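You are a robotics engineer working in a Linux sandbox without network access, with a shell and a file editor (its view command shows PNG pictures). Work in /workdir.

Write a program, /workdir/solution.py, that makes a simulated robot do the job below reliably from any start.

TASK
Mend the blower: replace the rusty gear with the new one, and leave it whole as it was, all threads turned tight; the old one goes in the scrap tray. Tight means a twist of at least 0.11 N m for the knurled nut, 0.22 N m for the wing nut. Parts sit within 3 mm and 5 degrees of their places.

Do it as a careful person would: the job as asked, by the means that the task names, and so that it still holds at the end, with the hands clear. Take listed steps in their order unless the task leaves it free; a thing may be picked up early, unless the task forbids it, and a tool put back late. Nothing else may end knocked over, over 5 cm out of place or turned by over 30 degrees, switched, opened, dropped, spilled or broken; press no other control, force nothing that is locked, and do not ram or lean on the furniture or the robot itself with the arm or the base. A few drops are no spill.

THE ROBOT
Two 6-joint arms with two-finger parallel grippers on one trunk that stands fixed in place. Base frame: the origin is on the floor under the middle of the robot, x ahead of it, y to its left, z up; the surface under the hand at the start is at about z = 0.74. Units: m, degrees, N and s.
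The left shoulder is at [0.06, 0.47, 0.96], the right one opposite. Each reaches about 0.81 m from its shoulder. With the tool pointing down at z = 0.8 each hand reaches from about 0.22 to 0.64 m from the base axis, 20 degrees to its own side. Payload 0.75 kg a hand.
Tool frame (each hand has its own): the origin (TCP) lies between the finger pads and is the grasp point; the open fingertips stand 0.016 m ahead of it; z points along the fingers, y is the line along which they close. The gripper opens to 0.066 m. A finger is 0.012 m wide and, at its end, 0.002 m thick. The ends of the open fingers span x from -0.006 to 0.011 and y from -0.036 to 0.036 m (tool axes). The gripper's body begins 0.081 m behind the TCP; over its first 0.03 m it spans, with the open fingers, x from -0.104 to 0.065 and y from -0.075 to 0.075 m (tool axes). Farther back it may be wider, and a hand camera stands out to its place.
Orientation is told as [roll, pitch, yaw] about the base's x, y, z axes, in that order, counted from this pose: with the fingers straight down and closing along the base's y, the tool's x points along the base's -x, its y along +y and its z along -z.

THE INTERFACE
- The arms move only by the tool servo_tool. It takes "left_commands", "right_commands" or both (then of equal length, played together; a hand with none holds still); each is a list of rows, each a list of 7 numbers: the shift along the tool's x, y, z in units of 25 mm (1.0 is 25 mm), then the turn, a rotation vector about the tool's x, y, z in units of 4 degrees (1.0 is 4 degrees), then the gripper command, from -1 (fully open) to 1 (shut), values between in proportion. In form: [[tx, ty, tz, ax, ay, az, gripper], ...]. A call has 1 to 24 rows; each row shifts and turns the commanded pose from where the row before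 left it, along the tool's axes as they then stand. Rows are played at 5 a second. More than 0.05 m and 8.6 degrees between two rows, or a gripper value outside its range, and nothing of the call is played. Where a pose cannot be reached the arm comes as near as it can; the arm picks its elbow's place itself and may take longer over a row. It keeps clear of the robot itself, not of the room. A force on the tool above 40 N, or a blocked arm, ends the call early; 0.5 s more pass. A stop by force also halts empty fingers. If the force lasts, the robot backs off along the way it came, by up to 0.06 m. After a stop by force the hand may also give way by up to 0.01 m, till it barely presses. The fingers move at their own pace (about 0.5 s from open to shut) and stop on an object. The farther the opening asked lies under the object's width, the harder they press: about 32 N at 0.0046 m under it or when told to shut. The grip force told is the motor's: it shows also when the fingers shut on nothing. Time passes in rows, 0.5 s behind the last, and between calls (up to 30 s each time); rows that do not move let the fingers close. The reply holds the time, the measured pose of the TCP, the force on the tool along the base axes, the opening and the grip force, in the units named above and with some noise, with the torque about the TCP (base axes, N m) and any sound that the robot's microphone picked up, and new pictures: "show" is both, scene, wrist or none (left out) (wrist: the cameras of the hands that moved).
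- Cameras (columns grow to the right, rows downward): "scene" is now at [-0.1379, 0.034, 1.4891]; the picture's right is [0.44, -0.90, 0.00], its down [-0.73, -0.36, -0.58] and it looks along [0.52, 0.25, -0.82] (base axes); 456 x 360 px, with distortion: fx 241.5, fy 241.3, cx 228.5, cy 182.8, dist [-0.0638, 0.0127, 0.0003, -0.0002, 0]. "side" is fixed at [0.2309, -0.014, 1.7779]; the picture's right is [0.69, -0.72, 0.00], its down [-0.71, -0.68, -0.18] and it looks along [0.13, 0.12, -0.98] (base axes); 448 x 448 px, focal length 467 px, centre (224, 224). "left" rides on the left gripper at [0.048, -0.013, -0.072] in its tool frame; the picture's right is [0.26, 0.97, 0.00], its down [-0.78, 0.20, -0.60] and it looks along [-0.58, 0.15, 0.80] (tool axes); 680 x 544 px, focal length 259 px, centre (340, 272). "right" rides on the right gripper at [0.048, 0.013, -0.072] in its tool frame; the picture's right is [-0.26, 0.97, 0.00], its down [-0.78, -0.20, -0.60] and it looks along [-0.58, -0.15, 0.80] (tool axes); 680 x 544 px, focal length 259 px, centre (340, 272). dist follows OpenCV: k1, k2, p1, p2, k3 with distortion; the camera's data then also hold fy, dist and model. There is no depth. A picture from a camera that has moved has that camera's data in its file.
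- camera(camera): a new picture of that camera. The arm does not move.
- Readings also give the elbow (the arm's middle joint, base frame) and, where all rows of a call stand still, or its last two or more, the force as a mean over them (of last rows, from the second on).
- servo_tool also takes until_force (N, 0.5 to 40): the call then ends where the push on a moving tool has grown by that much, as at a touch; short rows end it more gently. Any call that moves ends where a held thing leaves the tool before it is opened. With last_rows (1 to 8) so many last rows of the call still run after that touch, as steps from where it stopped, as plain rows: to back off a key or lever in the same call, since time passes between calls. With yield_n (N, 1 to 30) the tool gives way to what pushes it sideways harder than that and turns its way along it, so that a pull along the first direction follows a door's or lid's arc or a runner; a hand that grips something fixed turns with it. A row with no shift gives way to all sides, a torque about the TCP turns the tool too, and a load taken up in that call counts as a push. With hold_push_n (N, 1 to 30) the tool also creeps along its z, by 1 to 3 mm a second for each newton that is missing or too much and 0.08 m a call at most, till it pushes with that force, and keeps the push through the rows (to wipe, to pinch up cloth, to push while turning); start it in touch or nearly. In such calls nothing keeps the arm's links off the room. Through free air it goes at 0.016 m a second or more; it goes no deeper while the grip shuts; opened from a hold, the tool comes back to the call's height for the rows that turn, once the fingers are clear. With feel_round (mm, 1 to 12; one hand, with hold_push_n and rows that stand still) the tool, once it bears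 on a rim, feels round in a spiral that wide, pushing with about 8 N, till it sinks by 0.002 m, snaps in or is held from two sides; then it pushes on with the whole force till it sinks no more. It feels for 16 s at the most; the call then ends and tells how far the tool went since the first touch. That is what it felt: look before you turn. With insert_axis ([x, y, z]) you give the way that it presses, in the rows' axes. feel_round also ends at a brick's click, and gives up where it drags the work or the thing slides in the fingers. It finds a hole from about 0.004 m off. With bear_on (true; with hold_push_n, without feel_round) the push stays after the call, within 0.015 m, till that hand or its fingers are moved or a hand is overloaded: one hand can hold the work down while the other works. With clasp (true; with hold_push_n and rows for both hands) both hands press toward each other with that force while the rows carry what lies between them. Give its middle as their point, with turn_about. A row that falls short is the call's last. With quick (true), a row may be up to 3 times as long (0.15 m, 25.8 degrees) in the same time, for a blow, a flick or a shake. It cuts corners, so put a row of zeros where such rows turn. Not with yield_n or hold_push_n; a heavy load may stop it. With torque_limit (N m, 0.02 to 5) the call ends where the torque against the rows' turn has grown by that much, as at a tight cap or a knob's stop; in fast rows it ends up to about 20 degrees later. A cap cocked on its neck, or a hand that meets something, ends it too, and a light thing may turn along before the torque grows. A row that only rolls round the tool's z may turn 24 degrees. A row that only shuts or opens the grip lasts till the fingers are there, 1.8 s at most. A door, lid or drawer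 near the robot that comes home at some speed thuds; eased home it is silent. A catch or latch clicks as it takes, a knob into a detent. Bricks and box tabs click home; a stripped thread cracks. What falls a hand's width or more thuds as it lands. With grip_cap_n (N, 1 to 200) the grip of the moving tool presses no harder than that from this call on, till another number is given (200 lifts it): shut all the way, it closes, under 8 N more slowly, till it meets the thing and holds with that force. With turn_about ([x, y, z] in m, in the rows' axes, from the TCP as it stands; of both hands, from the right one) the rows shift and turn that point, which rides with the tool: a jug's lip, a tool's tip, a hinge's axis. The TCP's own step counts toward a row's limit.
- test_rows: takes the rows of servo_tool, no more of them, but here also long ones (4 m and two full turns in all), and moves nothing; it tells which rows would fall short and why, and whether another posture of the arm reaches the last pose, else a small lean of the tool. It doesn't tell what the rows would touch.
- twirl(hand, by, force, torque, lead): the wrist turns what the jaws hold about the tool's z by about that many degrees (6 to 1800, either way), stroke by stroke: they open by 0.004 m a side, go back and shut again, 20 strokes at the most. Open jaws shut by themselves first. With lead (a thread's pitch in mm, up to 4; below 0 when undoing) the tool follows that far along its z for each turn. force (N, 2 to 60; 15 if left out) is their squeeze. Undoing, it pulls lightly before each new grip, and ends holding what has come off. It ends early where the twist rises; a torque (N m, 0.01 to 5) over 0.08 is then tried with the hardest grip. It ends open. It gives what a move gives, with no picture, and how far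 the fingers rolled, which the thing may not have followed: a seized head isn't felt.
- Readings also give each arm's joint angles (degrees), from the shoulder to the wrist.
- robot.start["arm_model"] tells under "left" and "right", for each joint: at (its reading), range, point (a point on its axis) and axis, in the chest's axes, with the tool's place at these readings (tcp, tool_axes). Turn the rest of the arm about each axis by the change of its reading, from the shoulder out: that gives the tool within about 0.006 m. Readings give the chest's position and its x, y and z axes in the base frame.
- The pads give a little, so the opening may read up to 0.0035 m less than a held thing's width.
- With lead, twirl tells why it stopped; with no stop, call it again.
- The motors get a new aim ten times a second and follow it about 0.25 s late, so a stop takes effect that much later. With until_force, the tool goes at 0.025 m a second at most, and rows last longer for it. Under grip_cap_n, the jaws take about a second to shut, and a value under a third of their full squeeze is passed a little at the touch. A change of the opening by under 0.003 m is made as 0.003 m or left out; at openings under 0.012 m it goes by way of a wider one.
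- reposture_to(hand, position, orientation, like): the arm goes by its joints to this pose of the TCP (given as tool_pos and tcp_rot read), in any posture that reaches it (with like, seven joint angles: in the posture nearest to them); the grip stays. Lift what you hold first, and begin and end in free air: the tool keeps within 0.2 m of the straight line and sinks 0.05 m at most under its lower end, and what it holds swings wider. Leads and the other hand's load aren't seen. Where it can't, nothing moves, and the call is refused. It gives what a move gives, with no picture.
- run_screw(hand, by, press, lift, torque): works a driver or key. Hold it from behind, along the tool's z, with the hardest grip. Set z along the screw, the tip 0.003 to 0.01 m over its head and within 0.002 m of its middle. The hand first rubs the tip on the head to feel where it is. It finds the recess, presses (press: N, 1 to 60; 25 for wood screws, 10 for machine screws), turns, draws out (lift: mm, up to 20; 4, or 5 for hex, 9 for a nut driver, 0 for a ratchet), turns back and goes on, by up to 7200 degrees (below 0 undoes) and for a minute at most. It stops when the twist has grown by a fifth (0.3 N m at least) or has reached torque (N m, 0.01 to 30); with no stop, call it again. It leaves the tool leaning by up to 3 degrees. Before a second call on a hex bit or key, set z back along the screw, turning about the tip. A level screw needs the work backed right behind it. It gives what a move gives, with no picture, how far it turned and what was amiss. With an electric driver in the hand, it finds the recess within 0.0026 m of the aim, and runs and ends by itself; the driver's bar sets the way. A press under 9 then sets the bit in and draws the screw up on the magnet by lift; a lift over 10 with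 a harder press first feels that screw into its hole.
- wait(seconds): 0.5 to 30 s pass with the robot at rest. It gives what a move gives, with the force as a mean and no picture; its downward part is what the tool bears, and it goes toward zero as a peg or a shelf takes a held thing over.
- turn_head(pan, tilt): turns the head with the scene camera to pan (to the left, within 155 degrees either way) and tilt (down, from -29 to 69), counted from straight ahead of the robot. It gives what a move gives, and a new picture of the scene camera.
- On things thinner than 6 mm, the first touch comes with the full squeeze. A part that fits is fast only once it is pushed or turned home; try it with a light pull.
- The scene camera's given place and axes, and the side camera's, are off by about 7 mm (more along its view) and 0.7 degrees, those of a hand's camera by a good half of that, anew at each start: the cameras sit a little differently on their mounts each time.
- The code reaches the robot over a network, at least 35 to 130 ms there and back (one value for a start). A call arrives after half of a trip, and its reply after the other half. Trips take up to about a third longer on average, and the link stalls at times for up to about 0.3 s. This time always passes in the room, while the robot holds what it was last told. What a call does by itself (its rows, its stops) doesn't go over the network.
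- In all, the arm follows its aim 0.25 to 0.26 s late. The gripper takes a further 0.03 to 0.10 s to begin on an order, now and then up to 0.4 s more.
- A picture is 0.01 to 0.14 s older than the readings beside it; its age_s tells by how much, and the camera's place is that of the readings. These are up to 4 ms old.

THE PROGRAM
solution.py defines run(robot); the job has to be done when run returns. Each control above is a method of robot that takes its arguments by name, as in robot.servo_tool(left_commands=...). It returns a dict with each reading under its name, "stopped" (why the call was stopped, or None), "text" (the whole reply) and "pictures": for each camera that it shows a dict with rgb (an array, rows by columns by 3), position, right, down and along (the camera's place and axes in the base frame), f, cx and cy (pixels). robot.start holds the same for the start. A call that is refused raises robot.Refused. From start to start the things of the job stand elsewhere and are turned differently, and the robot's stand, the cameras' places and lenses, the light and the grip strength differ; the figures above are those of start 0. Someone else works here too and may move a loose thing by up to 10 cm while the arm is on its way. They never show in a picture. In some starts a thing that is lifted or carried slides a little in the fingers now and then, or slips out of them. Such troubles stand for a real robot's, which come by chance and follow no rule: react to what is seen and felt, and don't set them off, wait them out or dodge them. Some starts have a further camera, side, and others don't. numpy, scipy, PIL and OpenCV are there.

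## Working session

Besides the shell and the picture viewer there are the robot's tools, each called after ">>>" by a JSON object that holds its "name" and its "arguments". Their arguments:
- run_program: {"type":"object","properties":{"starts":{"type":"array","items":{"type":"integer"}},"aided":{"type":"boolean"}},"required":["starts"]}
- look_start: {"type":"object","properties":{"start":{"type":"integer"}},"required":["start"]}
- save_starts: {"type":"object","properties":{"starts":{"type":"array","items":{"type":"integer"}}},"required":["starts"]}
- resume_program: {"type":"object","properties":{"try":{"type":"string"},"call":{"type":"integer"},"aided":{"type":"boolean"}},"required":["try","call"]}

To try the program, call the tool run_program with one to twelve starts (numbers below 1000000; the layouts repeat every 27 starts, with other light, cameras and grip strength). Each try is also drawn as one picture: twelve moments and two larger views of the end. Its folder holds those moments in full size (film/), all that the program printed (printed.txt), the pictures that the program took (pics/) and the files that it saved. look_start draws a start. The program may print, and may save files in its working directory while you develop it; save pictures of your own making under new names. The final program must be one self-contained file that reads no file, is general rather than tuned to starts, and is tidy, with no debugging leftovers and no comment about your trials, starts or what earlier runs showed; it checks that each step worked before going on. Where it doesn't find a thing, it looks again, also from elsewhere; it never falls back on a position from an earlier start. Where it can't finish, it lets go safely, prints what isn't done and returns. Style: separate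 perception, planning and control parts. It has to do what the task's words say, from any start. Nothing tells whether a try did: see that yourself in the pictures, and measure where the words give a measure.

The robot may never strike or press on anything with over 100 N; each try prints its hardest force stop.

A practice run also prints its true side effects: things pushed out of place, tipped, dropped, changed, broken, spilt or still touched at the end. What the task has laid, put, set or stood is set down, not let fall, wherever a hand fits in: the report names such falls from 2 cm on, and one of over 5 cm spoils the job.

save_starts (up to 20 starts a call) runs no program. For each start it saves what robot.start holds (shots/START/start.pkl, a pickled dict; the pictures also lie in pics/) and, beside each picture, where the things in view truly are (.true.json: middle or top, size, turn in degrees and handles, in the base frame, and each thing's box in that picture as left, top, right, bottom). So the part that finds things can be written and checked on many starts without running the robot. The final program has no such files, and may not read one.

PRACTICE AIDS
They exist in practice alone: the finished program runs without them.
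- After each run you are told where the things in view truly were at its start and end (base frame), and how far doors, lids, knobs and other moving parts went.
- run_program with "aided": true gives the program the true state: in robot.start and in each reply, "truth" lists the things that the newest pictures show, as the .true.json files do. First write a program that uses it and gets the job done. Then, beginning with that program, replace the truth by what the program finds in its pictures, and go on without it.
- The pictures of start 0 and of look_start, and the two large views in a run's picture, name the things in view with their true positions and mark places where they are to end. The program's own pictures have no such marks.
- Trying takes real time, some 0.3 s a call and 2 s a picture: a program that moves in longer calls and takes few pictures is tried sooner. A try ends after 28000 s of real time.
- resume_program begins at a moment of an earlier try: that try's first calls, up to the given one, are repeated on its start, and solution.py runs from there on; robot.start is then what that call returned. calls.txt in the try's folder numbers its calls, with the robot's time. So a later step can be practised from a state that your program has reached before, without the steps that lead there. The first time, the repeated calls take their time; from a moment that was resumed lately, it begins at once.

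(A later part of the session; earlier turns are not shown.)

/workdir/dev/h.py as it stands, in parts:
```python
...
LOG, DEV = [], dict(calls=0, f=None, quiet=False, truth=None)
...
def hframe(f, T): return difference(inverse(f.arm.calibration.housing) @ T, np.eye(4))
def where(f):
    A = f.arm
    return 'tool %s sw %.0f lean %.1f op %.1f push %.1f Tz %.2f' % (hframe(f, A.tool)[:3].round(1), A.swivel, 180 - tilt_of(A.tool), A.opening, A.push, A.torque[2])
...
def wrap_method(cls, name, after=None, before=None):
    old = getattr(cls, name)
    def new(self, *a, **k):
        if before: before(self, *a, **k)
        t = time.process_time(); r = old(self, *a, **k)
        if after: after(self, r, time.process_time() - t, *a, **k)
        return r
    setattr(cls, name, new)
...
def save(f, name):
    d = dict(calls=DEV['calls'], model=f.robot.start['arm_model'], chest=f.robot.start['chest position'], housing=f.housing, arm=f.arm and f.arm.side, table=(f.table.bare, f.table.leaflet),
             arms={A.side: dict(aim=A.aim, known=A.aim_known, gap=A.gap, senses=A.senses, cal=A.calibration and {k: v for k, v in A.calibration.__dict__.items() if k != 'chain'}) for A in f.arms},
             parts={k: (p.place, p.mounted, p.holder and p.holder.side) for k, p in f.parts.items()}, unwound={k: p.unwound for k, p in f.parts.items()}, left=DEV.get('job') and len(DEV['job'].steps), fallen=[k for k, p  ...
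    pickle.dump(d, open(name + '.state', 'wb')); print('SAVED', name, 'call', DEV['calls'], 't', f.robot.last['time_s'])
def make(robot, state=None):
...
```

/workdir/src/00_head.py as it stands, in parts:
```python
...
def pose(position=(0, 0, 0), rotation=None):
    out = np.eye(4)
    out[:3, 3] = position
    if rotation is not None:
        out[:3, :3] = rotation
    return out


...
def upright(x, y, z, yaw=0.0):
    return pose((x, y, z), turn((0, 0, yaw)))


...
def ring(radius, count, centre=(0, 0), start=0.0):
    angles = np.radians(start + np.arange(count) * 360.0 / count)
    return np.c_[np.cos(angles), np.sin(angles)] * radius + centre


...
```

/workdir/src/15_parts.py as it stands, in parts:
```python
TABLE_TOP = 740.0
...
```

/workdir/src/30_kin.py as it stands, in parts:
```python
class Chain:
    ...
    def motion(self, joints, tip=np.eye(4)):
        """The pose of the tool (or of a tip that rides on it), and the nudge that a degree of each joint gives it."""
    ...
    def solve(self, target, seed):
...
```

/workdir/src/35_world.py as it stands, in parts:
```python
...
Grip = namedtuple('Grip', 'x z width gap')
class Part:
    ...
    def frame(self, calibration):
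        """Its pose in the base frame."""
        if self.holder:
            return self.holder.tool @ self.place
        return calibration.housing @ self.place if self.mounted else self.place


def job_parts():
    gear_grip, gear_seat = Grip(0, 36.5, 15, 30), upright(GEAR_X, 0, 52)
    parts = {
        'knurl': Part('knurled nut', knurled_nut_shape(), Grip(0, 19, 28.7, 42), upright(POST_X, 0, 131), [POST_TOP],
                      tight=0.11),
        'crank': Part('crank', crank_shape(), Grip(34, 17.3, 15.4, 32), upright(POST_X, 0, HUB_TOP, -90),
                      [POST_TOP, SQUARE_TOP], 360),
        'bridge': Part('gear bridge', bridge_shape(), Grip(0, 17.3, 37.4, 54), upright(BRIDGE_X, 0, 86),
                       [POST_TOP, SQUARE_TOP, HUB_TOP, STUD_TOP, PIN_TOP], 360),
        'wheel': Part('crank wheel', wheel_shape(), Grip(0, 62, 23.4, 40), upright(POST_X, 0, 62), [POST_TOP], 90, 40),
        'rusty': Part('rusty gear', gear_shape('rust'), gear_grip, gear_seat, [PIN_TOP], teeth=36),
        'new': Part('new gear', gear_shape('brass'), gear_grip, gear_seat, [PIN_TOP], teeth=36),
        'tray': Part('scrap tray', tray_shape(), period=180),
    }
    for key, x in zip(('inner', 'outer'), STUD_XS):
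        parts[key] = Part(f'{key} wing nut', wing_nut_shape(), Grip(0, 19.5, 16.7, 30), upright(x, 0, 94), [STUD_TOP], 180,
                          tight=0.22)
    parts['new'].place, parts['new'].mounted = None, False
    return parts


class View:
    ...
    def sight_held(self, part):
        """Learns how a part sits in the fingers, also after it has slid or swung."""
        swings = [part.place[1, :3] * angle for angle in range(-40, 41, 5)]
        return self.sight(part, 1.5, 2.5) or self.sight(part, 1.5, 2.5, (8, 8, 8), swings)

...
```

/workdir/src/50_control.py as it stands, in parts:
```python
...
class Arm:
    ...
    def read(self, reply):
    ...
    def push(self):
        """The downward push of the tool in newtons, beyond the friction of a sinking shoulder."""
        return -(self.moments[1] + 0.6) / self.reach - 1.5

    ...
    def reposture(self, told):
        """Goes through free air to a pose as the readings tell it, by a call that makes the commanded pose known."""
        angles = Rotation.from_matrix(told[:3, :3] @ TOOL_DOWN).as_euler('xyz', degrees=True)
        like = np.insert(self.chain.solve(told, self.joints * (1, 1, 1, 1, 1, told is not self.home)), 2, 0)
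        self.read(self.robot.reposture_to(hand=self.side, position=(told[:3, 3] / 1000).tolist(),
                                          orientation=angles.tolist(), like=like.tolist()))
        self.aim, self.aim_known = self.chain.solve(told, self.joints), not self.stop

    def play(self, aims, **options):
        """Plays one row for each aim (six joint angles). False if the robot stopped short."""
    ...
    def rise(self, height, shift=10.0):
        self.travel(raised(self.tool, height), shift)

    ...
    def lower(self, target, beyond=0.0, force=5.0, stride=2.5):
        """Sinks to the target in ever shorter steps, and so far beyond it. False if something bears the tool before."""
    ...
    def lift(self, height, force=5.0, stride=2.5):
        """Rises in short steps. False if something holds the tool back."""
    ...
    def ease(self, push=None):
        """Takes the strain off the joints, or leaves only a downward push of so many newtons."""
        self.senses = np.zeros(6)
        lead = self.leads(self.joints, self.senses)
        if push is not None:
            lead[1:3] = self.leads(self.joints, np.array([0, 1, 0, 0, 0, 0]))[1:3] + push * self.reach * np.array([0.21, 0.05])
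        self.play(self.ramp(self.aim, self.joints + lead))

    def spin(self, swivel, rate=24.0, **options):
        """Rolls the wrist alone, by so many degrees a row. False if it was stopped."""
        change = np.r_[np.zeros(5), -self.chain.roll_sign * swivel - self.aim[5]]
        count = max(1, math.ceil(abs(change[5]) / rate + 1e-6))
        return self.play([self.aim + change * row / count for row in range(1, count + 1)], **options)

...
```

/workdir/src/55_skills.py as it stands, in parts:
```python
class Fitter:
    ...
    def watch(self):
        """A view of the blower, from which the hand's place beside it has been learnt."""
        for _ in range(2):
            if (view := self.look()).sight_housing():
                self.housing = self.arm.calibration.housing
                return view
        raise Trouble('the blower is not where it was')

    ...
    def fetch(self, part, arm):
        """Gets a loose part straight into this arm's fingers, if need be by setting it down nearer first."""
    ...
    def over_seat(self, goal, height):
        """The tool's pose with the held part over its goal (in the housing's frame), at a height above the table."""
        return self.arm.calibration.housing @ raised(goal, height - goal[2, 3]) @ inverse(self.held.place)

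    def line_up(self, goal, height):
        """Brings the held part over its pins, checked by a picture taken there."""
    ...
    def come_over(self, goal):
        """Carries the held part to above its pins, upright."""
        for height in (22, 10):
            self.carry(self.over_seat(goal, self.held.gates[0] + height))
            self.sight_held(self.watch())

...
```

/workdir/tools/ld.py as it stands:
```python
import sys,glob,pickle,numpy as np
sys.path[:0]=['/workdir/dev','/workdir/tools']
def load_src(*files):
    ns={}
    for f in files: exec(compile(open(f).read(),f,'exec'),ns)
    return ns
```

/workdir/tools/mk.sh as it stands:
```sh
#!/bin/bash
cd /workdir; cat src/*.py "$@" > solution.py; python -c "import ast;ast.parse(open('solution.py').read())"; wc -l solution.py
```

View /workdir/out/a.png

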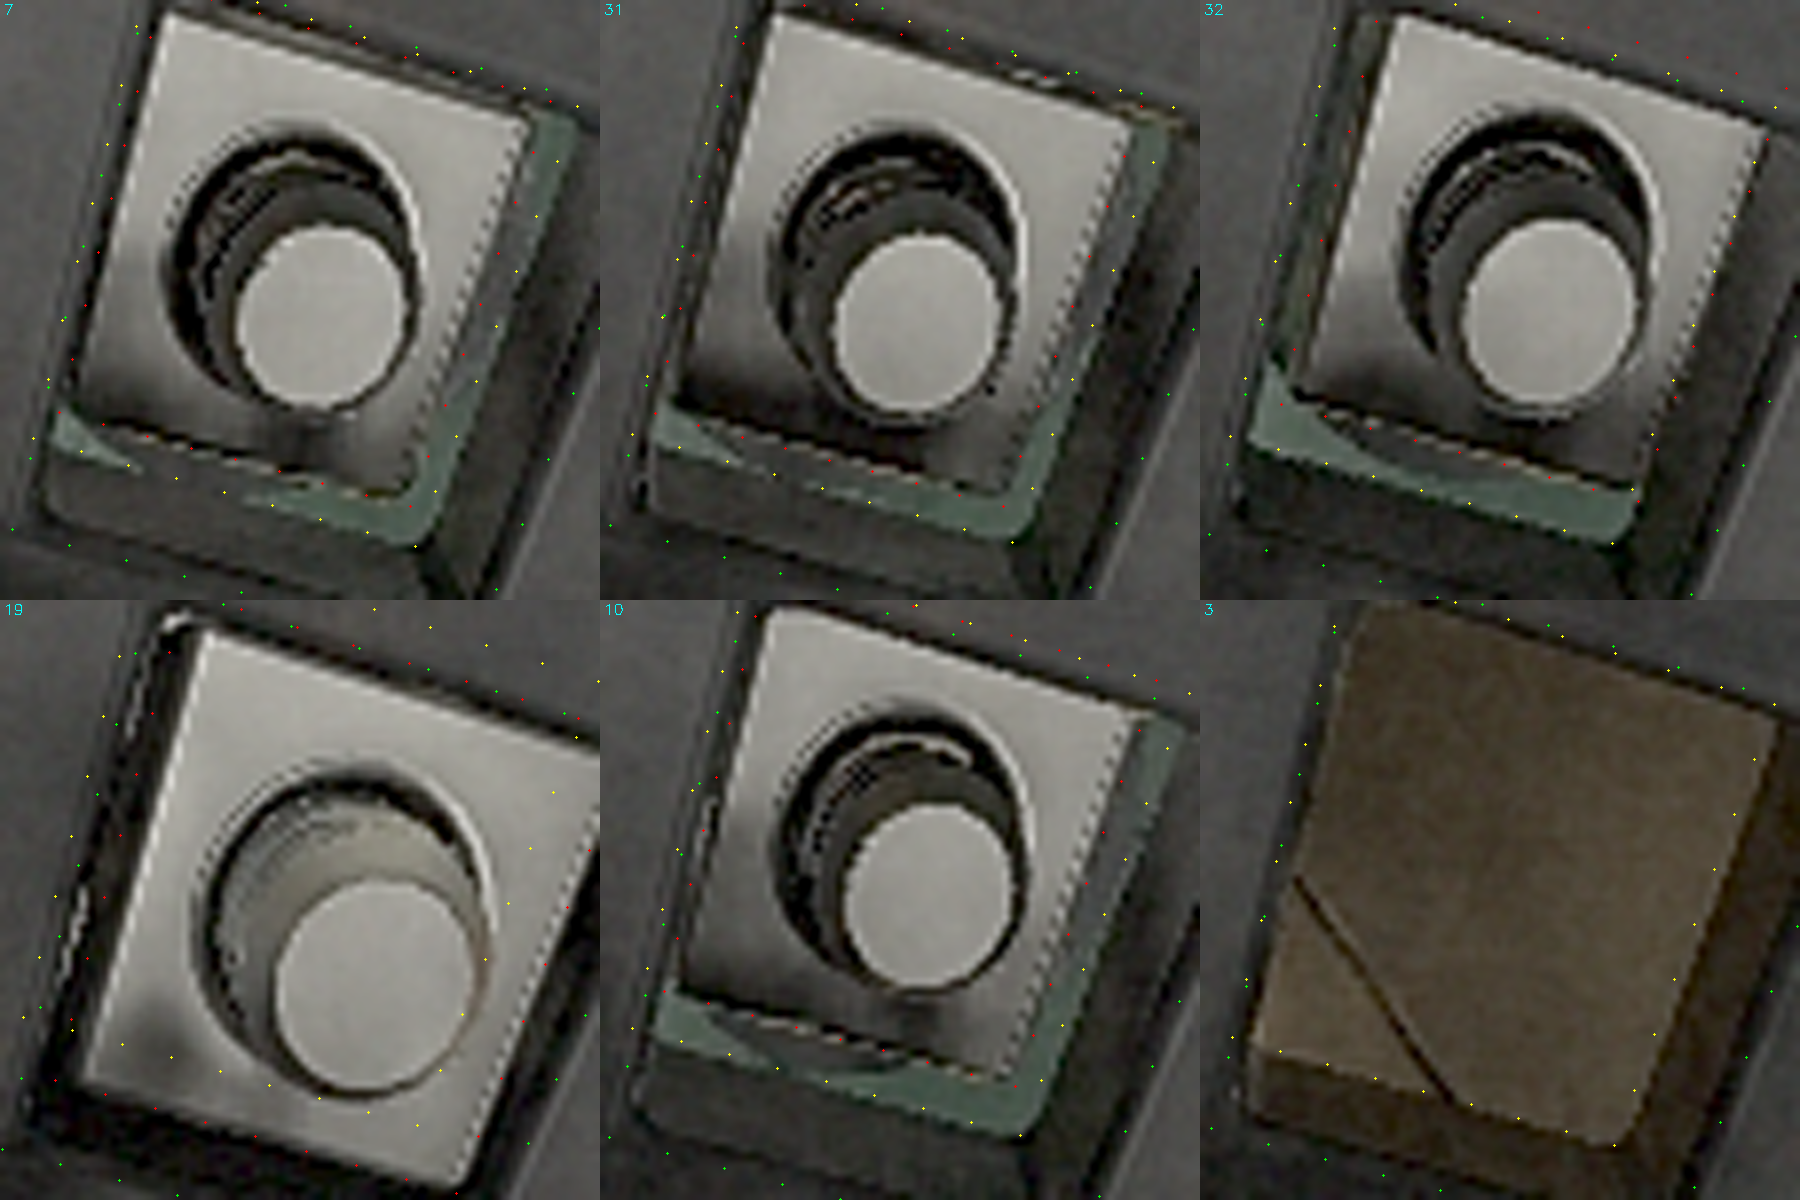

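```bash
cd /workdir; python - <<'EOF'
import re
p='src/35_world.py'; s=open(p).read()
s=s.replace("Grip(34, 17.3, 15.4, 32)","Grip(7, 20, 31.4, 45)")
open(p,'w').write(s)
p='src/50_control.py'; s=open(p).read()
s=s.replace('''    def spin(self, swivel''','''    def wriggle(self, push=4.0):
        """Circles and twists the tool ever wider under a light push. True once a load that bore on a rim slips in."""
        self.ease(push)
        centre, height = self.aim, (self.tool @ self.tip)[2, 3]
        slopes = self.chain.motion(self.joints, self.tip)[1][:2, [0, 4]]
        for radius in (2.0, 3.0, 4.0, 5.0):
            changes = np.zeros((24, 6))
            spiral = np.tile(ring(1, 8), (3, 1)) * np.linspace(radius - 1, radius, 24)[:, None]
            changes[:, [0, 4]] = np.linalg.solve(slopes, spiral.T).T
            changes[:, 5] = np.tile([2, 2, -2, -2], 6)
            if not self.play(list(centre + changes)) or (self.tool @ self.tip)[2, 3] < height - 1.5:
                break
        self.ease(push)
        return (self.tool @ self.tip)[2, 3] < height - 1.5

    def spin(self, swivel''')
open(p,'w').write(s)
EOF
cat > dev/y2.py <<'EOF'
@guarded
def run(robot):
    f = make(robot, '/workdir/runs/043_start4/s13.state'); job = DEV['job']; A = f.arm; p = f.parts['crank']
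    f.fetch(p, A)
    goal = p.seat @ upright(0, 0, 0, 1)
    f.come_over(goal); save(f, 'over')
    gate = 129.6
    def after(A, r, t, aims, **k):
        if DEV.get('tr'): print('      n%d' % len(aims), hframe(f, f.frame(p))[:3].round(1), 'push %.1f' % A.push, A.force)
    wrap_method(Arm, 'play', after)
    for off in [(0, 0), (1.6, 0), (0, 1.6), (-1.6, 0), (0, -1.6), (1.5, 1.5), (-2, 2)]:
        print('OFFSET', off)
        f.line_up(goal, gate + 3)
        ok = A.lower(pose((*off, 0)) @ f.over_seat(goal, gate - 4), 0, 4, 2)
        f.sight_held(f.watch())
        if not ok:
            DEV['tr'] = 1; print('wriggle', A.wriggle()); DEV['tr'] = 0
            f.sight_held(f.watch())
        A.lift(gate + 5 + TABLE_TOP - f.frame(p)[2, 3], 12)
EOF
tools/mk.sh dev/h.py dev/y2.py
```

```text
2031 solution.py
```

>>> {"name": "resume_program", "arguments": {"try": "042_start4", "call": 1064, "aided": true}}

```text
start 4: the program ran to its end; ended at 1529 s after 280 calls; force stops 0; side effects: fb crank is still touched; picture: runs/044_start4/film.png
truly, at the start (base frame, m): blower housing middle [0.404, 0.052, 0.81], turned -86.0 degrees; new gear middle [0.505, 0.27, 0.757], turned -135.0 degrees; crank wheel middle [0.399, 0.112, 0.836], turned -86.0 degrees; gear bridge middle [0.402, 0.08, 0.83], turned -86.0 degrees; crank middle [0.361, 0.11, 0.886], turned -176.0 degrees; knurled nut middle [0.399, 0.112, 0.879], turned -86.0 degrees; wing nut middle [0.396, 0.158, 0.846], turned -86.0 degrees; wing nut middle [0.407, 0.003, 0.846], turned -86.0 degrees; rusty gear middle [0.402, 0.072, 0.808], turned -86.0 degrees; tray top [0.409, -0.175, 0.744], turned -80.0 degrees; scrap tray middle [0.409, -0.175, 0.754], turned -80.0 degrees
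truly, at the end (base frame, m): blower housing middle [0.403, 0.054, 0.81], turned -85.0 degrees; new gear middle [0.401, 0.073, 0.808], turned 60.0 degrees; crank wheel middle [0.398, 0.114, 0.836], turned 95.0 degrees; gear bridge middle [0.401, 0.082, 0.83], turned -85.0 degrees; crank middle [0.359, 0.107, 0.901], turned -176.0 degrees; knurled nut middle [0.299, 0.226, 0.748], turned 65.0 degrees; wing nut middle [0.394, 0.16, 0.846], turned 99.0 degrees; wing nut middle [0.497, 0.361, 0.752], turned -80.0 degrees; rusty gear middle [0.277, -0.054, 0.757], turned -127.0 degrees; tray top [0.409, -0.175, 0.744], turned -80.0 degrees; blower leaflet middle [0.673, 0.203, 0.873], turned -95.0 degrees; scrap tray middle [0.409, -0.175, 0.754], turned -80.0 degrees
u 0.0
   #30 crank (held) sup 0.48 len 444 col 0.58 d [ 0.   0.  -0.1] [ 0.1 -0.   0.1] at [-39.7  -0.7 130.5] yaw -89.2 tilt 5.0
    settle False n=8 miss [ 1.4 -0.8  2.2  0.2] tool [-39.2  -7.1 150. ] sw -128 lean 5.1 op 31.5 push -4.8 Tz -0.05
    lower True n=2 miss [1.2 0.9 1.8 0.3] tool [-38.9  -5.4 143.4] sw -128 lean 5.0 op 31.5 push 0.2 Tz 0.02
   #31 housing doubt 0.1 sup 0.86 len 560 [0.1 0.3 0.2] [ 0. -0.  0.] cpu 0.0
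   #31 crank (held) sup 0.50 len 461 col 0.60 d [ 0.1  0.  -0.2] [-0.3 -0.1 -0.2] at [-40.6   0.  123.4] yaw -89.5 tilt 5.5
    lift True tool [-40.2  -4.6 154.7] sw -128 lean 5.2 op 31.5 push -10.2 Tz -0.02
OFFSET (-2, 2)
    lower True n=1 miss [0.1 0.5 0.3 0.6] tool [-37.7  -5.8 152.1] sw -128 lean 5.3 op 31.5 push -0.5 Tz 0.06
   #32 housing doubt 0.1 sup 0.89 len 512 [0.  0.1 0.2] [ 0. -0. -0.] cpu 0.0
   #32 crank (held) sup 0.50 len 469 col 0.59 d [-0.1 -0.1  0.2] [0.  0.1 0. ] at [-39.6  -0.1 132.2] yaw -89.5 tilt 5.7
    settle False n=8 miss [ 0.4 -0.6  3.1  0.7] tool [-38.7  -5.9 149.1] sw -128 lean 5.7 op 31.5 push -4.5 Tz -0.01
   #33 housing doubt 0.1 sup 0.90 len 517 [-0.1 -0.1 -0.2] [-0.  0. -0.] cpu 0.0
   #33 crank (held) sup 0.48 len 445 col 0.59 d [-0.1 -0.   0.1] [0.3 0.1 0.2] at [-40.6  -0.2 129.7] yaw -89.5 tilt 5.7
    settle False n=8 miss [ 0.7 -0.3  2.4  0.4] tool [-38.4  -6.4 149.7] sw -128 lean 5.7 op 31.5 push -3.8 Tz 0.06
   #34 housing doubt 0.1 sup 0.89 len 513 [ 0.  -0.4 -0.1] [-0.  0. -0.] cpu 0.0
   #34 crank (held) sup 0.45 len 420 col 0.57 d [ 0.1  0.1 -0.1] [-0.1 -0.1 -0.1] at [-40.3  -0.5 130.1] yaw -89.5 tilt 5.9
    settle False n=8 miss [0.  0.2 2.5 0.5] tool [-37.9  -5.7 149.8] sw -128 lean 5.6 op 31.5 push -4.0 Tz -0.02
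    lower False n=3 miss [ 0.2  1.4 -4.   0.6] tool [-38.8  -7.7 149.3] sw -128 lean 5.9 op 31.5 push 5.3 Tz 0.04
   #35 housing doubt 0.1 sup 0.87 len 516 [-0.1  0.3  0.2] [ 0. -0.  0.] cpu 0.0
   #35 crank (held) sup 0.47 len 442 col 0.57 d [-0.   0.   0.1] [0.3 0.1 0.2] at [-40.6  -2.3 129.5] yaw -89.4 tilt 5.9
      n1 [-40.4  -2.3 129.6] push 5.7 [-6.8  8.9  5.6]
      n24 [-38.2  -1.7 128.1] push 4.8 [ 1.7 -1.9  8.1]
      n1 [-38.2  -1.6 128.1] push 5.8 [-4.   5.1  6.9]
wriggle True
   #36 housing doubt 0.1 sup 0.89 len 532 [-0.  0. -0.] [-0. -0. -0.] cpu 0.0
   #36 crank (held) sup 0.49 len 442 col 0.60 d [ 0.2  0.2 -0.4] [-0.4  2.  -0.4] at [-38.   -1.8 127.7] yaw -91.7 tilt 6.6
    lift True tool [-36.1  -8.1 152.7] sw -129 lean 6.0 op 31.5 push -11.2 Tz -0.01
```

```bash
cd /workdir; grep -v "housing doubt 0.1" runs/044_start4/printed.txt | cut -c1-170 | grep -v settle | head -130
```

```text
 find crank [call 1064 t 1216]
   #0 crank sup 0.70 len 375 col 0.67 d [ 1.7 -2.7 -0.4] [-0.2  0.   0.5] at [-244.8   36.5   -0.4] yaw -57.5 tilt 0.2
 grasp crank [call 1070 t 1222]
   #1 crank sup 0.84 len 799 col 0.64 d [-0.5 -0.7  1.1] [0.  0.1 0.1] at [-245.6   36.5    0.7] yaw -57.4 tilt 0.1
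    lower True n=5 miss [ 1.3 -0.9  0.9  0. ] tool [-242.9   29.4   23.8] sw -120 lean 0.0 op 44.8 push 1.1 Tz 0.03
   #2 crank sup 0.74 len 772 col 0.58 d [-0.   0.  -0.3] [-0.  -0.2 -0.1] at [-245.6   36.5    0.4] yaw -57.4 tilt 0.2
    lower True n=1 miss [ 2.2 -1.2  0.  -0.1] tool [-243.2   28.6   20.4] sw -120 lean 0.4 op 44.8 push 1.0 Tz 0.04
    grip 31.5 sq 33.3
   #3 crank (held) sup 0.72 len 706 col 0.57 d [ 0.2 -0.  -0.1] [-0.1 -0.3 -0.3] at [-245.5   35.3   11.4] yaw -58.0 tilt 0.6
   #4 crank (held) sup 0.40 len 392 col 0.56 d [ 0.1 -0.   0.1] [-0.1  0.1 -0.1] at [-42.1  -0.7 160.1] yaw -88.7 tilt 0.5
   #5 crank (held) sup 0.39 len 372 col 0.56 d [-0.1 -0.   0.1] [-0.1  0.1 -0.1] at [-40.6  -0.3 148.3] yaw -89.2 tilt 0.6
SAVED over call 1091 t 1247.0
OFFSET (0, 0)
    lower True n=4 miss [ 1.3 -0.4  0.2  0.3] tool [-40.4  -7.5 152. ] sw -129 lean 0.5 op 31.5 push -1.3 Tz -0.02
   #6 crank (held) sup 0.44 len 422 col 0.56 d [ 0.1  0.1 -0.1] [-0.1 -0.1 -0.1] at [-40.3  -1.4 131.9] yaw -89.4 tilt 0.5
   #7 crank (held) sup 0.46 len 432 col 0.57 d [-0. -0. -0.] [ 0.1 -0.   0. ] at [-40.1  -0.1 130.9] yaw -88.9 tilt 0.2
    lower False n=4 miss [-0.7  1.2 -3.7 -0.1] tool [-38.8  -5.7 148.9] sw -128 lean 1.1 op 31.5 push 5.0 Tz 0.03
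   #8 crank (held) sup 0.46 len 428 col 0.58 d [-0.1 -0.   0.1] [0.  0.1 0. ] at [-38.6   0.5 129.2] yaw -88.8 tilt 0.2
      n1 [-38.6   0.6 129.2] push 6.6 [ 0.1 -0.3  9.4]
      n24 [-38.3   0.9 129.3] push 4.2 [-7.7  6.8  4.3]
      n24 [-38.    1.8 129.3] push 8.7 [-0.4 -0.2 11.4]
      n24 [-36.9   1.8 129.3] push 11.3 [-2.1  0.5 13.6]
      n24 [-39.1   0.4 123.6] push 5.6 [-3.3  3.3  7.2]
      n1 [-40.1  -0.3 118.2] push -1.2 [-4.8  4.8 -0.1]
wriggle True
   #9 crank (held) sup 0.46 len 429 col 0.58 d [ 0.1  0.1 -0.3] [-0.2 -0.3 -0.2] at [-40.   -0.3 117.8] yaw -90.9 tilt 1.3
    lift True tool [-39.8  -5.9 154.3] sw -130 lean 0.4 op 31.5 push -8.6 Tz -0.05
OFFSET (1.6, 0)
    lower True n=2 miss [0.2 0.3 0.6 0. ] tool [-39.4  -6.2 152. ] sw -128 lean 0.6 op 31.5 push -0.1 Tz -0.03
   #10 crank (held) sup 0.46 len 436 col 0.57 d [ 0.1 -0.   0. ] [0.1 0.1 0.1] at [-39.8  -0.4 132.1] yaw -88.9 tilt 1.7
    lower False n=2 miss [ 0.7  0.5 -3.1  0.2] tool [-39.3  -5.1 148.6] sw -129 lean 0.0 op 31.5 push 4.6 Tz 0.05
   #11 crank (held) sup 0.44 len 421 col 0.57 d [-0.2 -0.1  0.2] [0.1 0.2 0.1] at [-39.5   0.9 128.9] yaw -89.1 tilt 0.9
      n1 [-39.5   1.  129. ] push 5.3 [-6.   6.1  5.8]
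      n24 [-38.7   1.9 128.9] push 12.5 [ 1.7 -2.5 16. ]
      n24 [-38.    1.8 129. ] push 8.1 [ 0.3 -0.6 11. ]
      n24 [-37.2   2.5 129.2] push 8.7 [-4.6  4.8  9.7]
      n24 [-36.2   2.3 129.3] push 8.7 [-5.3  3.   9.9]
      n1 [-36.2   2.3 129.3] push 4.6 [-5.8  6.4  5.1]
wriggle False
   #12 crank (held) sup 0.45 len 432 col 0.58 d [-0.   0.   0.1] [-0.   0.1 -0. ] at [-36.    2.3 129.2] yaw -91.2 tilt 0.5
    lift True tool [-36.1  -3.9 152.2] sw -131 lean 0.4 op 31.5 push -10.8 Tz -0.05
OFFSET (0, 1.6)
    lower True n=0 miss [-2.7  3.8 -0.1  2.3] tool [-36.1  -3.9 152.2] sw -131 lean 0.4 op 31.5 push -10.8 Tz -0.05
   #13 crank (held) sup 0.45 len 427 col 0.58 d [ 0. -0. -0.] [-0. -0.  0.] at [-36.3   2.7 132.9] yaw -91.3 tilt 0.9
   #14 crank (held) sup 0.44 len 413 col 0.57 d [ 0. -0.  0.] [0.1 0.  0.1] at [-39.2  -0.5 130.3] yaw -89.0 tilt 1.4
   #15 crank (held) sup 0.44 len 418 col 0.58 d [ 0.1  0.  -0. ] [-0. -0. -0.] at [-40.6  -0.5 133.3] yaw -89.2 tilt 1.8
    lower False n=3 miss [-0.3  0.7 -3.5  0.1] tool [-40.3  -5.7 148.8] sw -129 lean 0.8 op 31.5 push 5.7 Tz 0.09
   #16 crank (held) sup 0.40 len 377 col 0.59 d [-0.  0.  0.] [0.  0.1 0. ] at [-40.8   0.2 129.1] yaw -89.1 tilt 1.7
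      n1 [-40.7   0.3 129.1] push 4.9 [-8.4  8.7  4.5]
      n24 [-39.2   1.  129. ] push 4.9 [-1.6  2.6  6.8]
      n24 [-38.1   2.  128.7] push 8.6 [ 3.6 -4.2 12.7]
      n24 [-37.7   1.7 128.8] push 8.6 [-6.1  5.1  9.3]
      n24 [-39.2   0.1 124.1] push 3.5 [-9.4  7.6  3.3]
      n1 [-40.3  -0.2 117.8] push -1.0 [-9.5  9.9 -1.4]
wriggle True
   #17 crank (held) sup 0.44 len 382 col 0.59 d [-0. -0. -0.] [0.  0.1 0. ] at [-40.4  -0.1 117.8] yaw -91.0 tilt 2.7
    lift True tool [-39.9  -6.  152.6] sw -130 lean 2.2 op 31.5 push -10.3 Tz -0.01
OFFSET (-1.6, 0)
    lower True n=0 miss [ 0.3 -0.6 -0.3  1.9] tool [-39.9  -6.  152.6] sw -130 lean 2.2 op 31.5 push -10.3 Tz -0.01
   #18 crank (held) sup 0.41 len 386 col 0.57 d [-0.  -0.   0.1] [-0.   0.1  0. ] at [-40.7   0.1 133.3] yaw -90.9 tilt 2.9
   #19 crank (held) sup 0.45 len 423 col 0.58 d [ 0.   0.  -0.1] [ 0.  -0.1  0. ] at [-40.   -0.6 131.5] yaw -89.5 tilt 3.2
   #20 crank (held) sup 0.43 len 408 col 0.57 d [ 0.1  0.  -0.1] [ 0.  -0.1 -0. ] at [-40.1  -0.2 132.5] yaw -89.4 tilt 3.4
    lower False n=5 miss [-0.1  1.3 -3.1  0.5] tool [-37.9  -7.4 148.5] sw -128 lean 2.4 op 31.8 push 5.4 Tz 0.07
   #21 crank (held) sup 0.46 len 428 col 0.57 d [-0.   0.1 -0.2] [0.1 1.4 0.1] at [-38.6  -1.7 128.4] yaw -89.4 tilt 2.9
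      n1 [-38.4  -1.7 128.3] push 6.1 [-10.4  10.1   5.2]
      n24 [-37.6  -1.  127.9] push 9.0 [-4.1  3.6 10.4]
      n24 [-37.2  -1.  128.1] push 10.8 [-3.9  3.1 12.3]
      n24 [-35.8  -0.4 127.9] push 11.6 [-3.5  2.8 13.2]
      n24 [-39.2  -0.2 121.8] push 3.9 [-8.1  9.5  3.7]
      n1 [-39.9  -0.3 117.6] push 1.9 [-9.7 11.   1.3]
wriggle True
   #22 crank (held) sup 0.43 len 381 col 0.58 d [-0.1  0.  -0.1] [-0.1  0.3 -0.1] at [-40.   -0.3 117.4] yaw -91.1 tilt 3.9
    lift True tool [-38.3  -5.5 153. ] sw -130 lean 3.6 op 31.5 push -10.0 Tz -0.04
OFFSET (0, -1.6)
    lower True n=0 miss [-0.2  0.7 -0.4  2. ] tool [-38.3  -5.5 153. ] sw -130 lean 3.6 op 31.5 push -10.0 Tz -0.04
   #23 crank (held) sup 0.49 len 457 col 0.59 d [-0.  -0.   0.1] [0.1 0.1 0.1] at [-39.4   0.6 133.5] yaw -90.9 tilt 4.0
   #24 crank (held) sup 0.48 len 449 col 0.58 d [-0.1 -0.1  0.2] [0.  0.2 0.1] at [-39.9  -0.8 133. ] yaw -89.0 tilt 4.2
   #25 crank (held) sup 0.48 len 450 col 0.56 d [-0.1 -0.1  0.2] [-0.   0.1  0. ] at [-39.9   0.3 132.4] yaw -89.4 tilt 4.1
    lower False n=2 miss [ 0.5 -0.8 -3.   0.2] tool [-38.   -6.6 148.1] sw -128 lean 3.5 op 31.5 push 6.1 Tz 0.06
   #26 crank (held) sup 0.48 len 446 col 0.57 d [-0.1 -0.1  0.1] [0.1 0.1 0.1] at [-39.1  -0.8 128.6] yaw -89.2 tilt 4.0
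      n1 [-39.   -0.7 128.6] push 4.6 [-8.3  9.5  4.2]
      n24 [-38.2  -0.5 128.6] push 6.7 [-6.4  5.3  7.4]
      n24 [-38.   -0.3 128.6] push 9.1 [-3.9  3.6 10.5]
      n24 [-36.9   0.1 128.8] push 10.3 [-3.7  3.1 11.8]
      n24 [-39.4   0.4 122.9] push 4.4 [-6.7  7.7  4.7]
      n1 [-40.2  -0.4 118.6] push 0.6 [-9.3 11.3  0. ]
wriggle True
   #27 crank (held) sup 0.48 len 430 col 0.58 d [ 0.   0.1 -0.2] [-0.1 -0.2 -0.1] at [-40.2  -0.2 118.1] yaw -90.7 tilt 5.2
    lift True tool [-38.2  -6.2 152.7] sw -129 lean 4.8 op 31.5 push -10.0 Tz -0.04
OFFSET (1.5, 1.5)
    lower True n=0 miss [ 0.2  0.3 -0.5  1.7] tool [-38.2  -6.2 152.7] sw -129 lean 4.8 op 31.5 push -10.0 Tz -0.04
   #28 crank (held) sup 0.48 len 449 col 0.58 d [0.1 0.1 0. ] [0.4 0.1 0.2] at [-39.8  -0.2 133.4] yaw -90.5 tilt 4.9
   #29 crank (held) sup 0.47 len 441 col 0.59 d [-0. -0.  0.] [-0.1  0.  -0.1] at [-40.9  -1.6 129.4] yaw -89.3 tilt 5.4
   #30 crank (held) sup 0.48 len 444 col 0.58 d [ 0.   0.  -0.1] [ 0.1 -0.   0.1] at [-39.7  -0.7 130.5] yaw -89.2 tilt 5.0
    lower True n=2 miss [1.2 0.9 1.8 0.3] tool [-38.9  -5.4 143.4] sw -128 lean 5.0 op 31.5 push 0.2 Tz 0.02
   #31 crank (held) sup 0.50 len 461 col 0.60 d [ 0.1  0.  -0.2] [-0.3 -0.1 -0.2] at [-40.6   0.  123.4] yaw -89.5 tilt 5.5
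    lift True tool [-40.2  -4.6 154.7] sw -128 lean 5.2 op 31.5 push -10.2 Tz -0.02
OFFSET (-2, 2)
    lower True n=1 miss [0.1 0.5 0.3 0.6] tool [-37.7  -5.8 152.1] sw -128 lean 5.3 op 31.5 push -0.5 Tz 0.06
   #32 crank (held) sup 0.50 len 469 col 0.59 d [-0.1 -0.1  0.2] [0.  0.1 0. ] at [-39.6  -0.1 132.2] yaw -89.5 tilt 5.7
   #33 crank (held) sup 0.48 len 445 col 0.59 d [-0.1 -0.   0.1] [0.3 0.1 0.2] at [-40.6  -0.2 129.7] yaw -89.5 tilt 5.7
   #34 crank (held) sup 0.45 len 420 col 0.57 d [ 0.1  0.1 -0.1] [-0.1 -0.1 -0.1] at [-40.3  -0.5 130.1] yaw -89.5 tilt 5.9
    lower False n=3 miss [ 0.2  1.4 -4.   0.6] tool [-38.8  -7.7 149.3] sw -128 lean 5.9 op 31.5 push 5.3 Tz 0.04
   #35 crank (held) sup 0.47 len 442 col 0.57 d [-0.   0.   0.1] [0.3 0.1 0.2] at [-40.6  -2.3 129.5] yaw -89.4 tilt 5.9
      n1 [-40.4  -2.3 129.6] push 5.7 [-6.8  8.9  5.6]
      n24 [-38.2  -1.7 128.1] push 4.8 [ 1.7 -1.9  8.1]
      n1 [-38.2  -1.6 128.1] push 5.8 [-4.   5.1  6.9]
wriggle True
   #36 crank (held) sup 0.49 len 442 col 0.60 d [ 0.2  0.2 -0.4] [-0.4  2.  -0.4] at [-38.   -1.8 127.7] yaw -91.7 tilt 6.6
    lift True tool [-36.1  -8.1 152.7] sw -129 lean 6.0 op 31.5 push -11.2 Tz -0.01
```

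```bash
cd /workdir; cat > dev/y2.py <<'EOF'
@guarded
def run(robot):
    f = make(robot, '/workdir/runs/044_start4/over.state'); job = DEV['job']; A = f.arm; p = f.parts['crank']
    goal = p.seat @ upright(0, 0, 0, 0)
    gate = 129.6; DEV['quiet'] = True
    for off, w, n in [((0, 0), 3, 8), ((1.6, 0), 3, 8), ((0, 1.6), 3, 5), ((-1.6, 0), 4, 5), ((0, -1.6), 4, 8), ((-2, 2), 4, 8)]:
        print('OFFSET', off, w, n)
        ok = A.lower(pose((*off, 0)) @ f.over_seat(goal, gate + 2), 0, 4, 2)
        ok = A.lower(pose((*off, 0)) @ f.over_seat(goal, gate - 4), 0, 4, 2)
        f.sight_held(f.watch())
        if not ok:
            A.ease(2); t0 = f.robot.last['time_s']
            r = f.robot.servo_tool(left_commands=[[0] * 6 + [1]] * 2, hold_push_n=n, feel_round=w); A.read(r)
            print('felt', r['time_s'] - t0, where(f)); A.aim = A.joints; A.aim_known = False
            f.sight_held(f.watch())
        A.rise(45, 8); A.reposture(A.told)
        f.come_over(goal)
EOF
tools/mk.sh dev/h.py dev/y2.py
```

```text
2029 solution.py
```

>>> {"name": "resume_program", "arguments": {"try": "044_start4", "call": 1091, "aided": true}}

```text
start 4: the program ran to its end; ended at 1396 s after 101 calls; force stops 0; side effects: fb crank is still touched; picture: runs/045_start4/film.png
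truly, at the start (base frame, m): blower housing middle [0.404, 0.052, 0.81], turned -86.0 degrees; new gear middle [0.505, 0.27, 0.757], turned -135.0 degrees; crank wheel middle [0.399, 0.112, 0.836], turned -86.0 degrees; gear bridge middle [0.402, 0.08, 0.83], turned -86.0 degrees; crank middle [0.361, 0.11, 0.886], turned -176.0 degrees; knurled nut middle [0.399, 0.112, 0.879], turned -86.0 degrees; wing nut middle [0.396, 0.158, 0.846], turned -86.0 degrees; wing nut middle [0.407, 0.003, 0.846], turned -86.0 degrees; rusty gear middle [0.402, 0.072, 0.808], turned -86.0 degrees; tray top [0.409, -0.175, 0.744], turned -80.0 degrees; scrap tray middle [0.409, -0.175, 0.754], turned -80.0 degrees
truly, at the end (base frame, m): blower housing middle [0.403, 0.054, 0.81], turned -85.0 degrees; new gear middle [0.401, 0.073, 0.808], turned 60.0 degrees; crank wheel middle [0.398, 0.114, 0.836], turned 96.0 degrees; gear bridge middle [0.401, 0.082, 0.83], turned -85.0 degrees; crank middle [0.364, 0.113, 0.923], turned -174.0 degrees; knurled nut middle [0.299, 0.226, 0.748], turned 65.0 degrees; wing nut middle [0.394, 0.16, 0.846], turned 99.0 degrees; wing nut middle [0.497, 0.361, 0.752], turned -80.0 degrees; rusty gear middle [0.277, -0.054, 0.757], turned -127.0 degrees; tray top [0.409, -0.175, 0.744], turned -80.0 degrees; blower leaflet middle [0.673, 0.203, 0.873], turned -95.0 degrees; scrap tray middle [0.409, -0.175, 0.754], turned -80.0 degrees
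] at [-39.9  -0.1 150.6] yaw -90.0 tilt 0.4
OFFSET (0, -1.6) 4 8
   #16 housing doubt 0.1 sup 0.79 len 371 [-0.2  0.1  0.1] [-0.  0.  0.] cpu 0.0
   #16 crank (held) sup 0.36 len 294 col 0.53 d [-0. -0. -0.] [ 0.1  0.  -0. ] at [-38.6  -0.9 127.9] yaw -89.8 tilt 0.4
   [1167] stopped in row 2 (left hand): it sank and bears again, or is held from two sides; the commanded pose is now th ['the left tool went since the first touch: [-0.002, 0.0013, -0.0114]']
felt 8.900000000000091 tool [-41.   -4.7 136.2] sw -136 lean 14.9 op 31.5 push -4.5 Tz -0.03
   #17 housing doubt 0.1 sup 0.77 len 371 [-0.1 -0.2  0.1] [-0.  0.  0.] cpu 0.0
   #17 crank (held) sup 0.40 len 290 col 0.50 d [-0.1 -0.   0.2] [0.2 0.5 0.2] at [-40.1  -2.3 116.7] yaw -89.0 tilt 1.9
   #18 housing doubt 0.1 sup 0.94 len 490 [0.1 0.2 0.4] [ 0.1 -0.  -0.1] cpu 0.0
   #18 crank (held) sup 0.36 len 303 col 0.53 d [ 0.1  0.  -0.2] [-0.1 -0.5 -0.1] at [-40.8  -0.1 160.9] yaw -90.0 tilt 0.5
   #19 housing doubt 0.1 sup 0.89 len 450 [ 0.2 -0.  -0.2] [ 0. -0. -0.] cpu 0.0
   #19 crank (held) sup 0.38 len 319 col 0.52 d [ 0.  0. -0.] [-0. -0. -0.] at [-40.3   0.7 153.2] yaw -90.1 tilt 0.1
OFFSET (-2, 2) 4 8
   #20 housing doubt 0.1 sup 0.77 len 368 [-0.3  0.1  0.3] [-0. -0.  0.] cpu 0.0
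   #20 crank (held) sup 0.38 len 310 col 0.52 d [ 0. -0. -0.] [-0.1  0.  -0.1] at [-41.5  -2.  127.5] yaw -90.0 tilt 0.5
   [1185] stopped in row 2 (left hand): it sank and bears again, or is held from two sides; the commanded pose is now th ['the left tool went since the first touch: [0.0, -0.0017, -0.0114]']
felt 17.799999999999955 tool [-40.1  -3.7 135.9] sw -137 lean 16.4 op 31.5 push -1.0 Tz 0.06
   #21 housing doubt 0.1 sup 0.73 len 348 [0.  0.1 0. ] [-0. -0.  0.] cpu 0.0
   #21 housing doubt 3 sup 0.73 len 348 [0.  0.1 0. ] [-0. -0.  0.] cpu 0.0
   #21 housing doubt 15 sup 0.73 len 348 [0.  0.1 0. ] [-0. -0.  0.] cpu 3.6
   #21 housing doubt 50 sup 0.73 len 348 [0.  0.1 0. ] [-0. -0.  0.] cpu 2.7
   #21 crank (held) sup 0.35 len 244 col 0.50 d [-0.  -0.   0.2] [0.3 1.2 0.1] at [-39.7  -2.2 116.4] yaw -89.6 tilt 1.0
   #22 housing doubt 0.1 sup 0.94 len 487 [ 0.6 -0.4  0.5] [-0.  -0.1 -0.1] cpu 0.0
   #22 crank (held) sup 0.37 len 308 col 0.57 d [-0.   0.1 -0.1] [-0.  -0.3 -0. ] at [-41.6   0.5 161.2] yaw -90.2 tilt 0.5
   #23 housing doubt 0.1 sup 0.85 len 455 [-0.2  0.  -0.3] [ 0.  0. -0.] cpu 0.0
   #23 crank (held) sup 0.36 len 289 col 0.52 d [ 0.  0. -0.] [-0.  0. -0.] at [-41.1   1.2 153.4] yaw -89.8 tilt 0.2
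```

```bash
cd /workdir; grep -v "housing doubt 0.1" runs/045_start4/printed.txt | cut -c1-420 | grep -v settle | head -130
```

```text
OFFSET (0, 0) 3 8
   #0 crank (held) sup 0.40 len 377 col 0.57 d [ 0.1  0.  -0. ] [-0.  0. -0.] at [-39.8  -0.4 129. ] yaw -90.1 tilt 0.1
   [1100] stopped in row 2 (left hand): it sank and bears again, or is held from two sides; the commanded pose is now th ['the left tool went since the first touch: [-0.0011, 0.0013, -0.0114]']
felt 6.5 tool [-41.3  -7.5 137. ] sw -130 lean 1.8 op 31.5 push -1.2 Tz 0.02
   #1 crank (held) sup 0.38 len 336 col 0.58 d [-0.  -0.  -0.1] [0.1 0.  0.1] at [-40.7  -1.1 117.5] yaw -90.1 tilt 1.0
   #2 crank (held) sup 0.42 len 412 col 0.60 d [0.  0.  0.1] [0.  0.1 0. ] at [-39.9  -0.4 161.4] yaw -90.2 tilt 0.1
   #3 crank (held) sup 0.43 len 415 col 0.59 d [-0.  0.  0.] [ 0. -0.  0.] at [-41.   -1.  150.1] yaw -90.1 tilt 0.1
OFFSET (1.6, 0) 3 8
   #4 crank (held) sup 0.44 len 423 col 0.59 d [-0. -0.  0.] [-0.1  0.  -0. ] at [-39.4   2.  129.1] yaw -90.0 tilt 0.2
   [1117] stopped in row 2 (left hand): it sank and bears again, or is held from two sides; the commanded pose is now th ['the left tool went since the first touch: [-0.0018, 0.0003, -0.0115]']
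felt 10.599999999999909 tool [-40.2  -6.2 137.1] sw -130 lean 0.6 op 31.5 push 0.3 Tz -0.01
   #5 crank (held) sup 0.41 len 358 col 0.60 d [ 0.1  0.2 -0.3] [-0.   1.6  0. ] at [-39.9  -0.2 117.1] yaw -90.2 tilt 1.2
   #6 crank (held) sup 0.42 len 399 col 0.59 d [-0.2 -0.1  0.4] [0.1 0.4 0.2] at [-41.3   1.1 162. ] yaw -89.7 tilt 0.5
   #7 crank (held) sup 0.44 len 416 col 0.60 d [-0.1 -0.   0.1] [0.1 0.1 0.1] at [-40.7   0.4 150. ] yaw -89.7 tilt 0.2
OFFSET (0, 1.6) 3 5
   #8 crank (held) sup 0.46 len 426 col 0.60 d [-0.1 -0.   0. ] [-0.  0. -0.] at [-41.2   0.5 129. ] yaw -90.3 tilt 0.1
   [1134]  ['the left tool went since the first touch: [-0.0036, -0.0016, -0.0042]']
felt 16.699999999999818 tool [-40.2  -9.2 144.5] sw -131 lean 1.6 op 31.8 push 1.7 Tz -0.02
   #9 crank (held) REJECTED sup 0.23 len 222 col 0.45 d [ 0.5  0.6 -0. ] [-0.8  0.9 -0.8] at [-39.5  -3.6 124.7] yaw -90.9 tilt 1.7
   #9 crank (held) sup 0.40 len 331 col 0.59 d [-2.7  0.1  1.9] [ 0.5 15.3  0.6] at [-40.   -1.1 127.3] yaw -89.6 tilt 15.6
   #10 crank (held) REJECTED sup 0.31 len 260 col 0.54 d [ 1.1  0.2 -0.7] [-0.2 -1.2 -0.4] at [-41.5  -1.2 159.9] yaw -90.1 tilt 1.0
   #10 crank (held) REJECTED sup 0.31 len 262 col 0.54 d [ 1.1  0.2 -0.7] [-0.2 -1.2 -0.4] at [-41.5  -1.3 159.8] yaw -90.1 tilt 1.0
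   #11 crank (held) sup 0.35 len 294 col 0.52 d [ 1.3  0.3 -0.9] [-0.4 -1.4 -0.5] at [-41.4  -1.5 159.6] yaw -90.2 tilt 1.2
   #12 crank (held) sup 0.40 len 335 col 0.52 d [ 0.4  0.1 -0.4] [-0.4 -0.3 -0.2] at [-41.2   0.3 147.4] yaw -89.9 tilt 1.1
OFFSET (-1.6, 0) 4 5
   #13 housing doubt 3 sup 0.72 len 339 [-0.4  0.1  0.2] [-0.  -0.1 -0. ] cpu 0.0
   #13 housing doubt 15 sup 0.72 len 339 [-0.4  0.1  0.2] [-0.  -0.1 -0. ] cpu 3.9
   #13 housing doubt 50 sup 0.72 len 339 [-0.4  0.1  0.2] [-0.  -0.1 -0. ] cpu 2.8
   #13 crank (held) sup 0.35 len 288 col 0.53 d [ 0.1  0.1 -0.1] [0.2 0.4 0.1] at [-39.9  -1.9 124.1] yaw -90.2 tilt 0.7
   #14 crank (held) sup 0.35 len 298 col 0.52 d [ 0.  0. -0.] [-0.   0.1  0. ] at [-40.4  -1.2 157.7] yaw -90.2 tilt 0.6
   #15 crank (held) sup 0.37 len 310 col 0.52 d [-0.  0.  0.] [-0. -0.  0.] at [-39.9  -0.1 150.6] yaw -90.0 tilt 0.4
OFFSET (0, -1.6) 4 8
   #16 crank (held) sup 0.36 len 294 col 0.53 d [-0. -0. -0.] [ 0.1  0.  -0. ] at [-38.6  -0.9 127.9] yaw -89.8 tilt 0.4
   [1167] stopped in row 2 (left hand): it sank and bears again, or is held from two sides; the commanded pose is now th ['the left tool went since the first touch: [-0.002, 0.0013, -0.0114]']
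felt 8.900000000000091 tool [-41.   -4.7 136.2] sw -136 lean 14.9 op 31.5 push -4.5 Tz -0.03
   #17 crank (held) sup 0.40 len 290 col 0.50 d [-0.1 -0.   0.2] [0.2 0.5 0.2] at [-40.1  -2.3 116.7] yaw -89.0 tilt 1.9
   #18 crank (held) sup 0.36 len 303 col 0.53 d [ 0.1  0.  -0.2] [-0.1 -0.5 -0.1] at [-40.8  -0.1 160.9] yaw -90.0 tilt 0.5
   #19 crank (held) sup 0.38 len 319 col 0.52 d [ 0.  0. -0.] [-0. -0. -0.] at [-40.3   0.7 153.2] yaw -90.1 tilt 0.1
OFFSET (-2, 2) 4 8
   #20 crank (held) sup 0.38 len 310 col 0.52 d [ 0. -0. -0.] [-0.1  0.  -0.1] at [-41.5  -2.  127.5] yaw -90.0 tilt 0.5
   [1185] stopped in row 2 (left hand): it sank and bears again, or is held from two sides; the commanded pose is now th ['the left tool went since the first touch: [0.0, -0.0017, -0.0114]']
felt 17.799999999999955 tool [-40.1  -3.7 135.9] sw -137 lean 16.4 op 31.5 push -1.0 Tz 0.06
   #21 housing doubt 3 sup 0.73 len 348 [0.  0.1 0. ] [-0. -0.  0.] cpu 0.0
   #21 housing doubt 15 sup 0.73 len 348 [0.  0.1 0. ] [-0. -0.  0.] cpu 3.6
   #21 housing doubt 50 sup 0.73 len 348 [0.  0.1 0. ] [-0. -0.  0.] cpu 2.7
   #21 crank (held) sup 0.35 len 244 col 0.50 d [-0.  -0.   0.2] [0.3 1.2 0.1] at [-39.7  -2.2 116.4] yaw -89.6 tilt 1.0
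   #22 crank (held) sup 0.37 len 308 col 0.57 d [-0.   0.1 -0.1] [-0.  -0.3 -0. ] at [-41.6   0.5 161.2] yaw -90.2 tilt 0.5
   #23 crank (held) sup 0.36 len 289 col 0.52 d [ 0.  0. -0.] [-0.  0. -0.] at [-41.1   1.2 153.4] yaw -89.8 tilt 0.2
```

```bash
cd /workdir; python tools/v.py 045 0:crank 3:crank 11:crank cols=3 sc=900 m=20; cp out/a.png out/b.png; python tools/v.py 045 0:crank 3:crank 11:crank raw cols=3 sc=900 m=20; python -c "
import cv2,numpy as np
a=cv2.imread('out/a.png');b=cv2.imread('out/b.png'); a=(255*(a/255)**0.6).astype(np.uint8); print(a.shape); cv2.imwrite('out/a.png',np.hstack([b,a]) if a.shape[1]<1000 else np.vstack([b,a]))"
```

```text
(900, 1590, 3)
```

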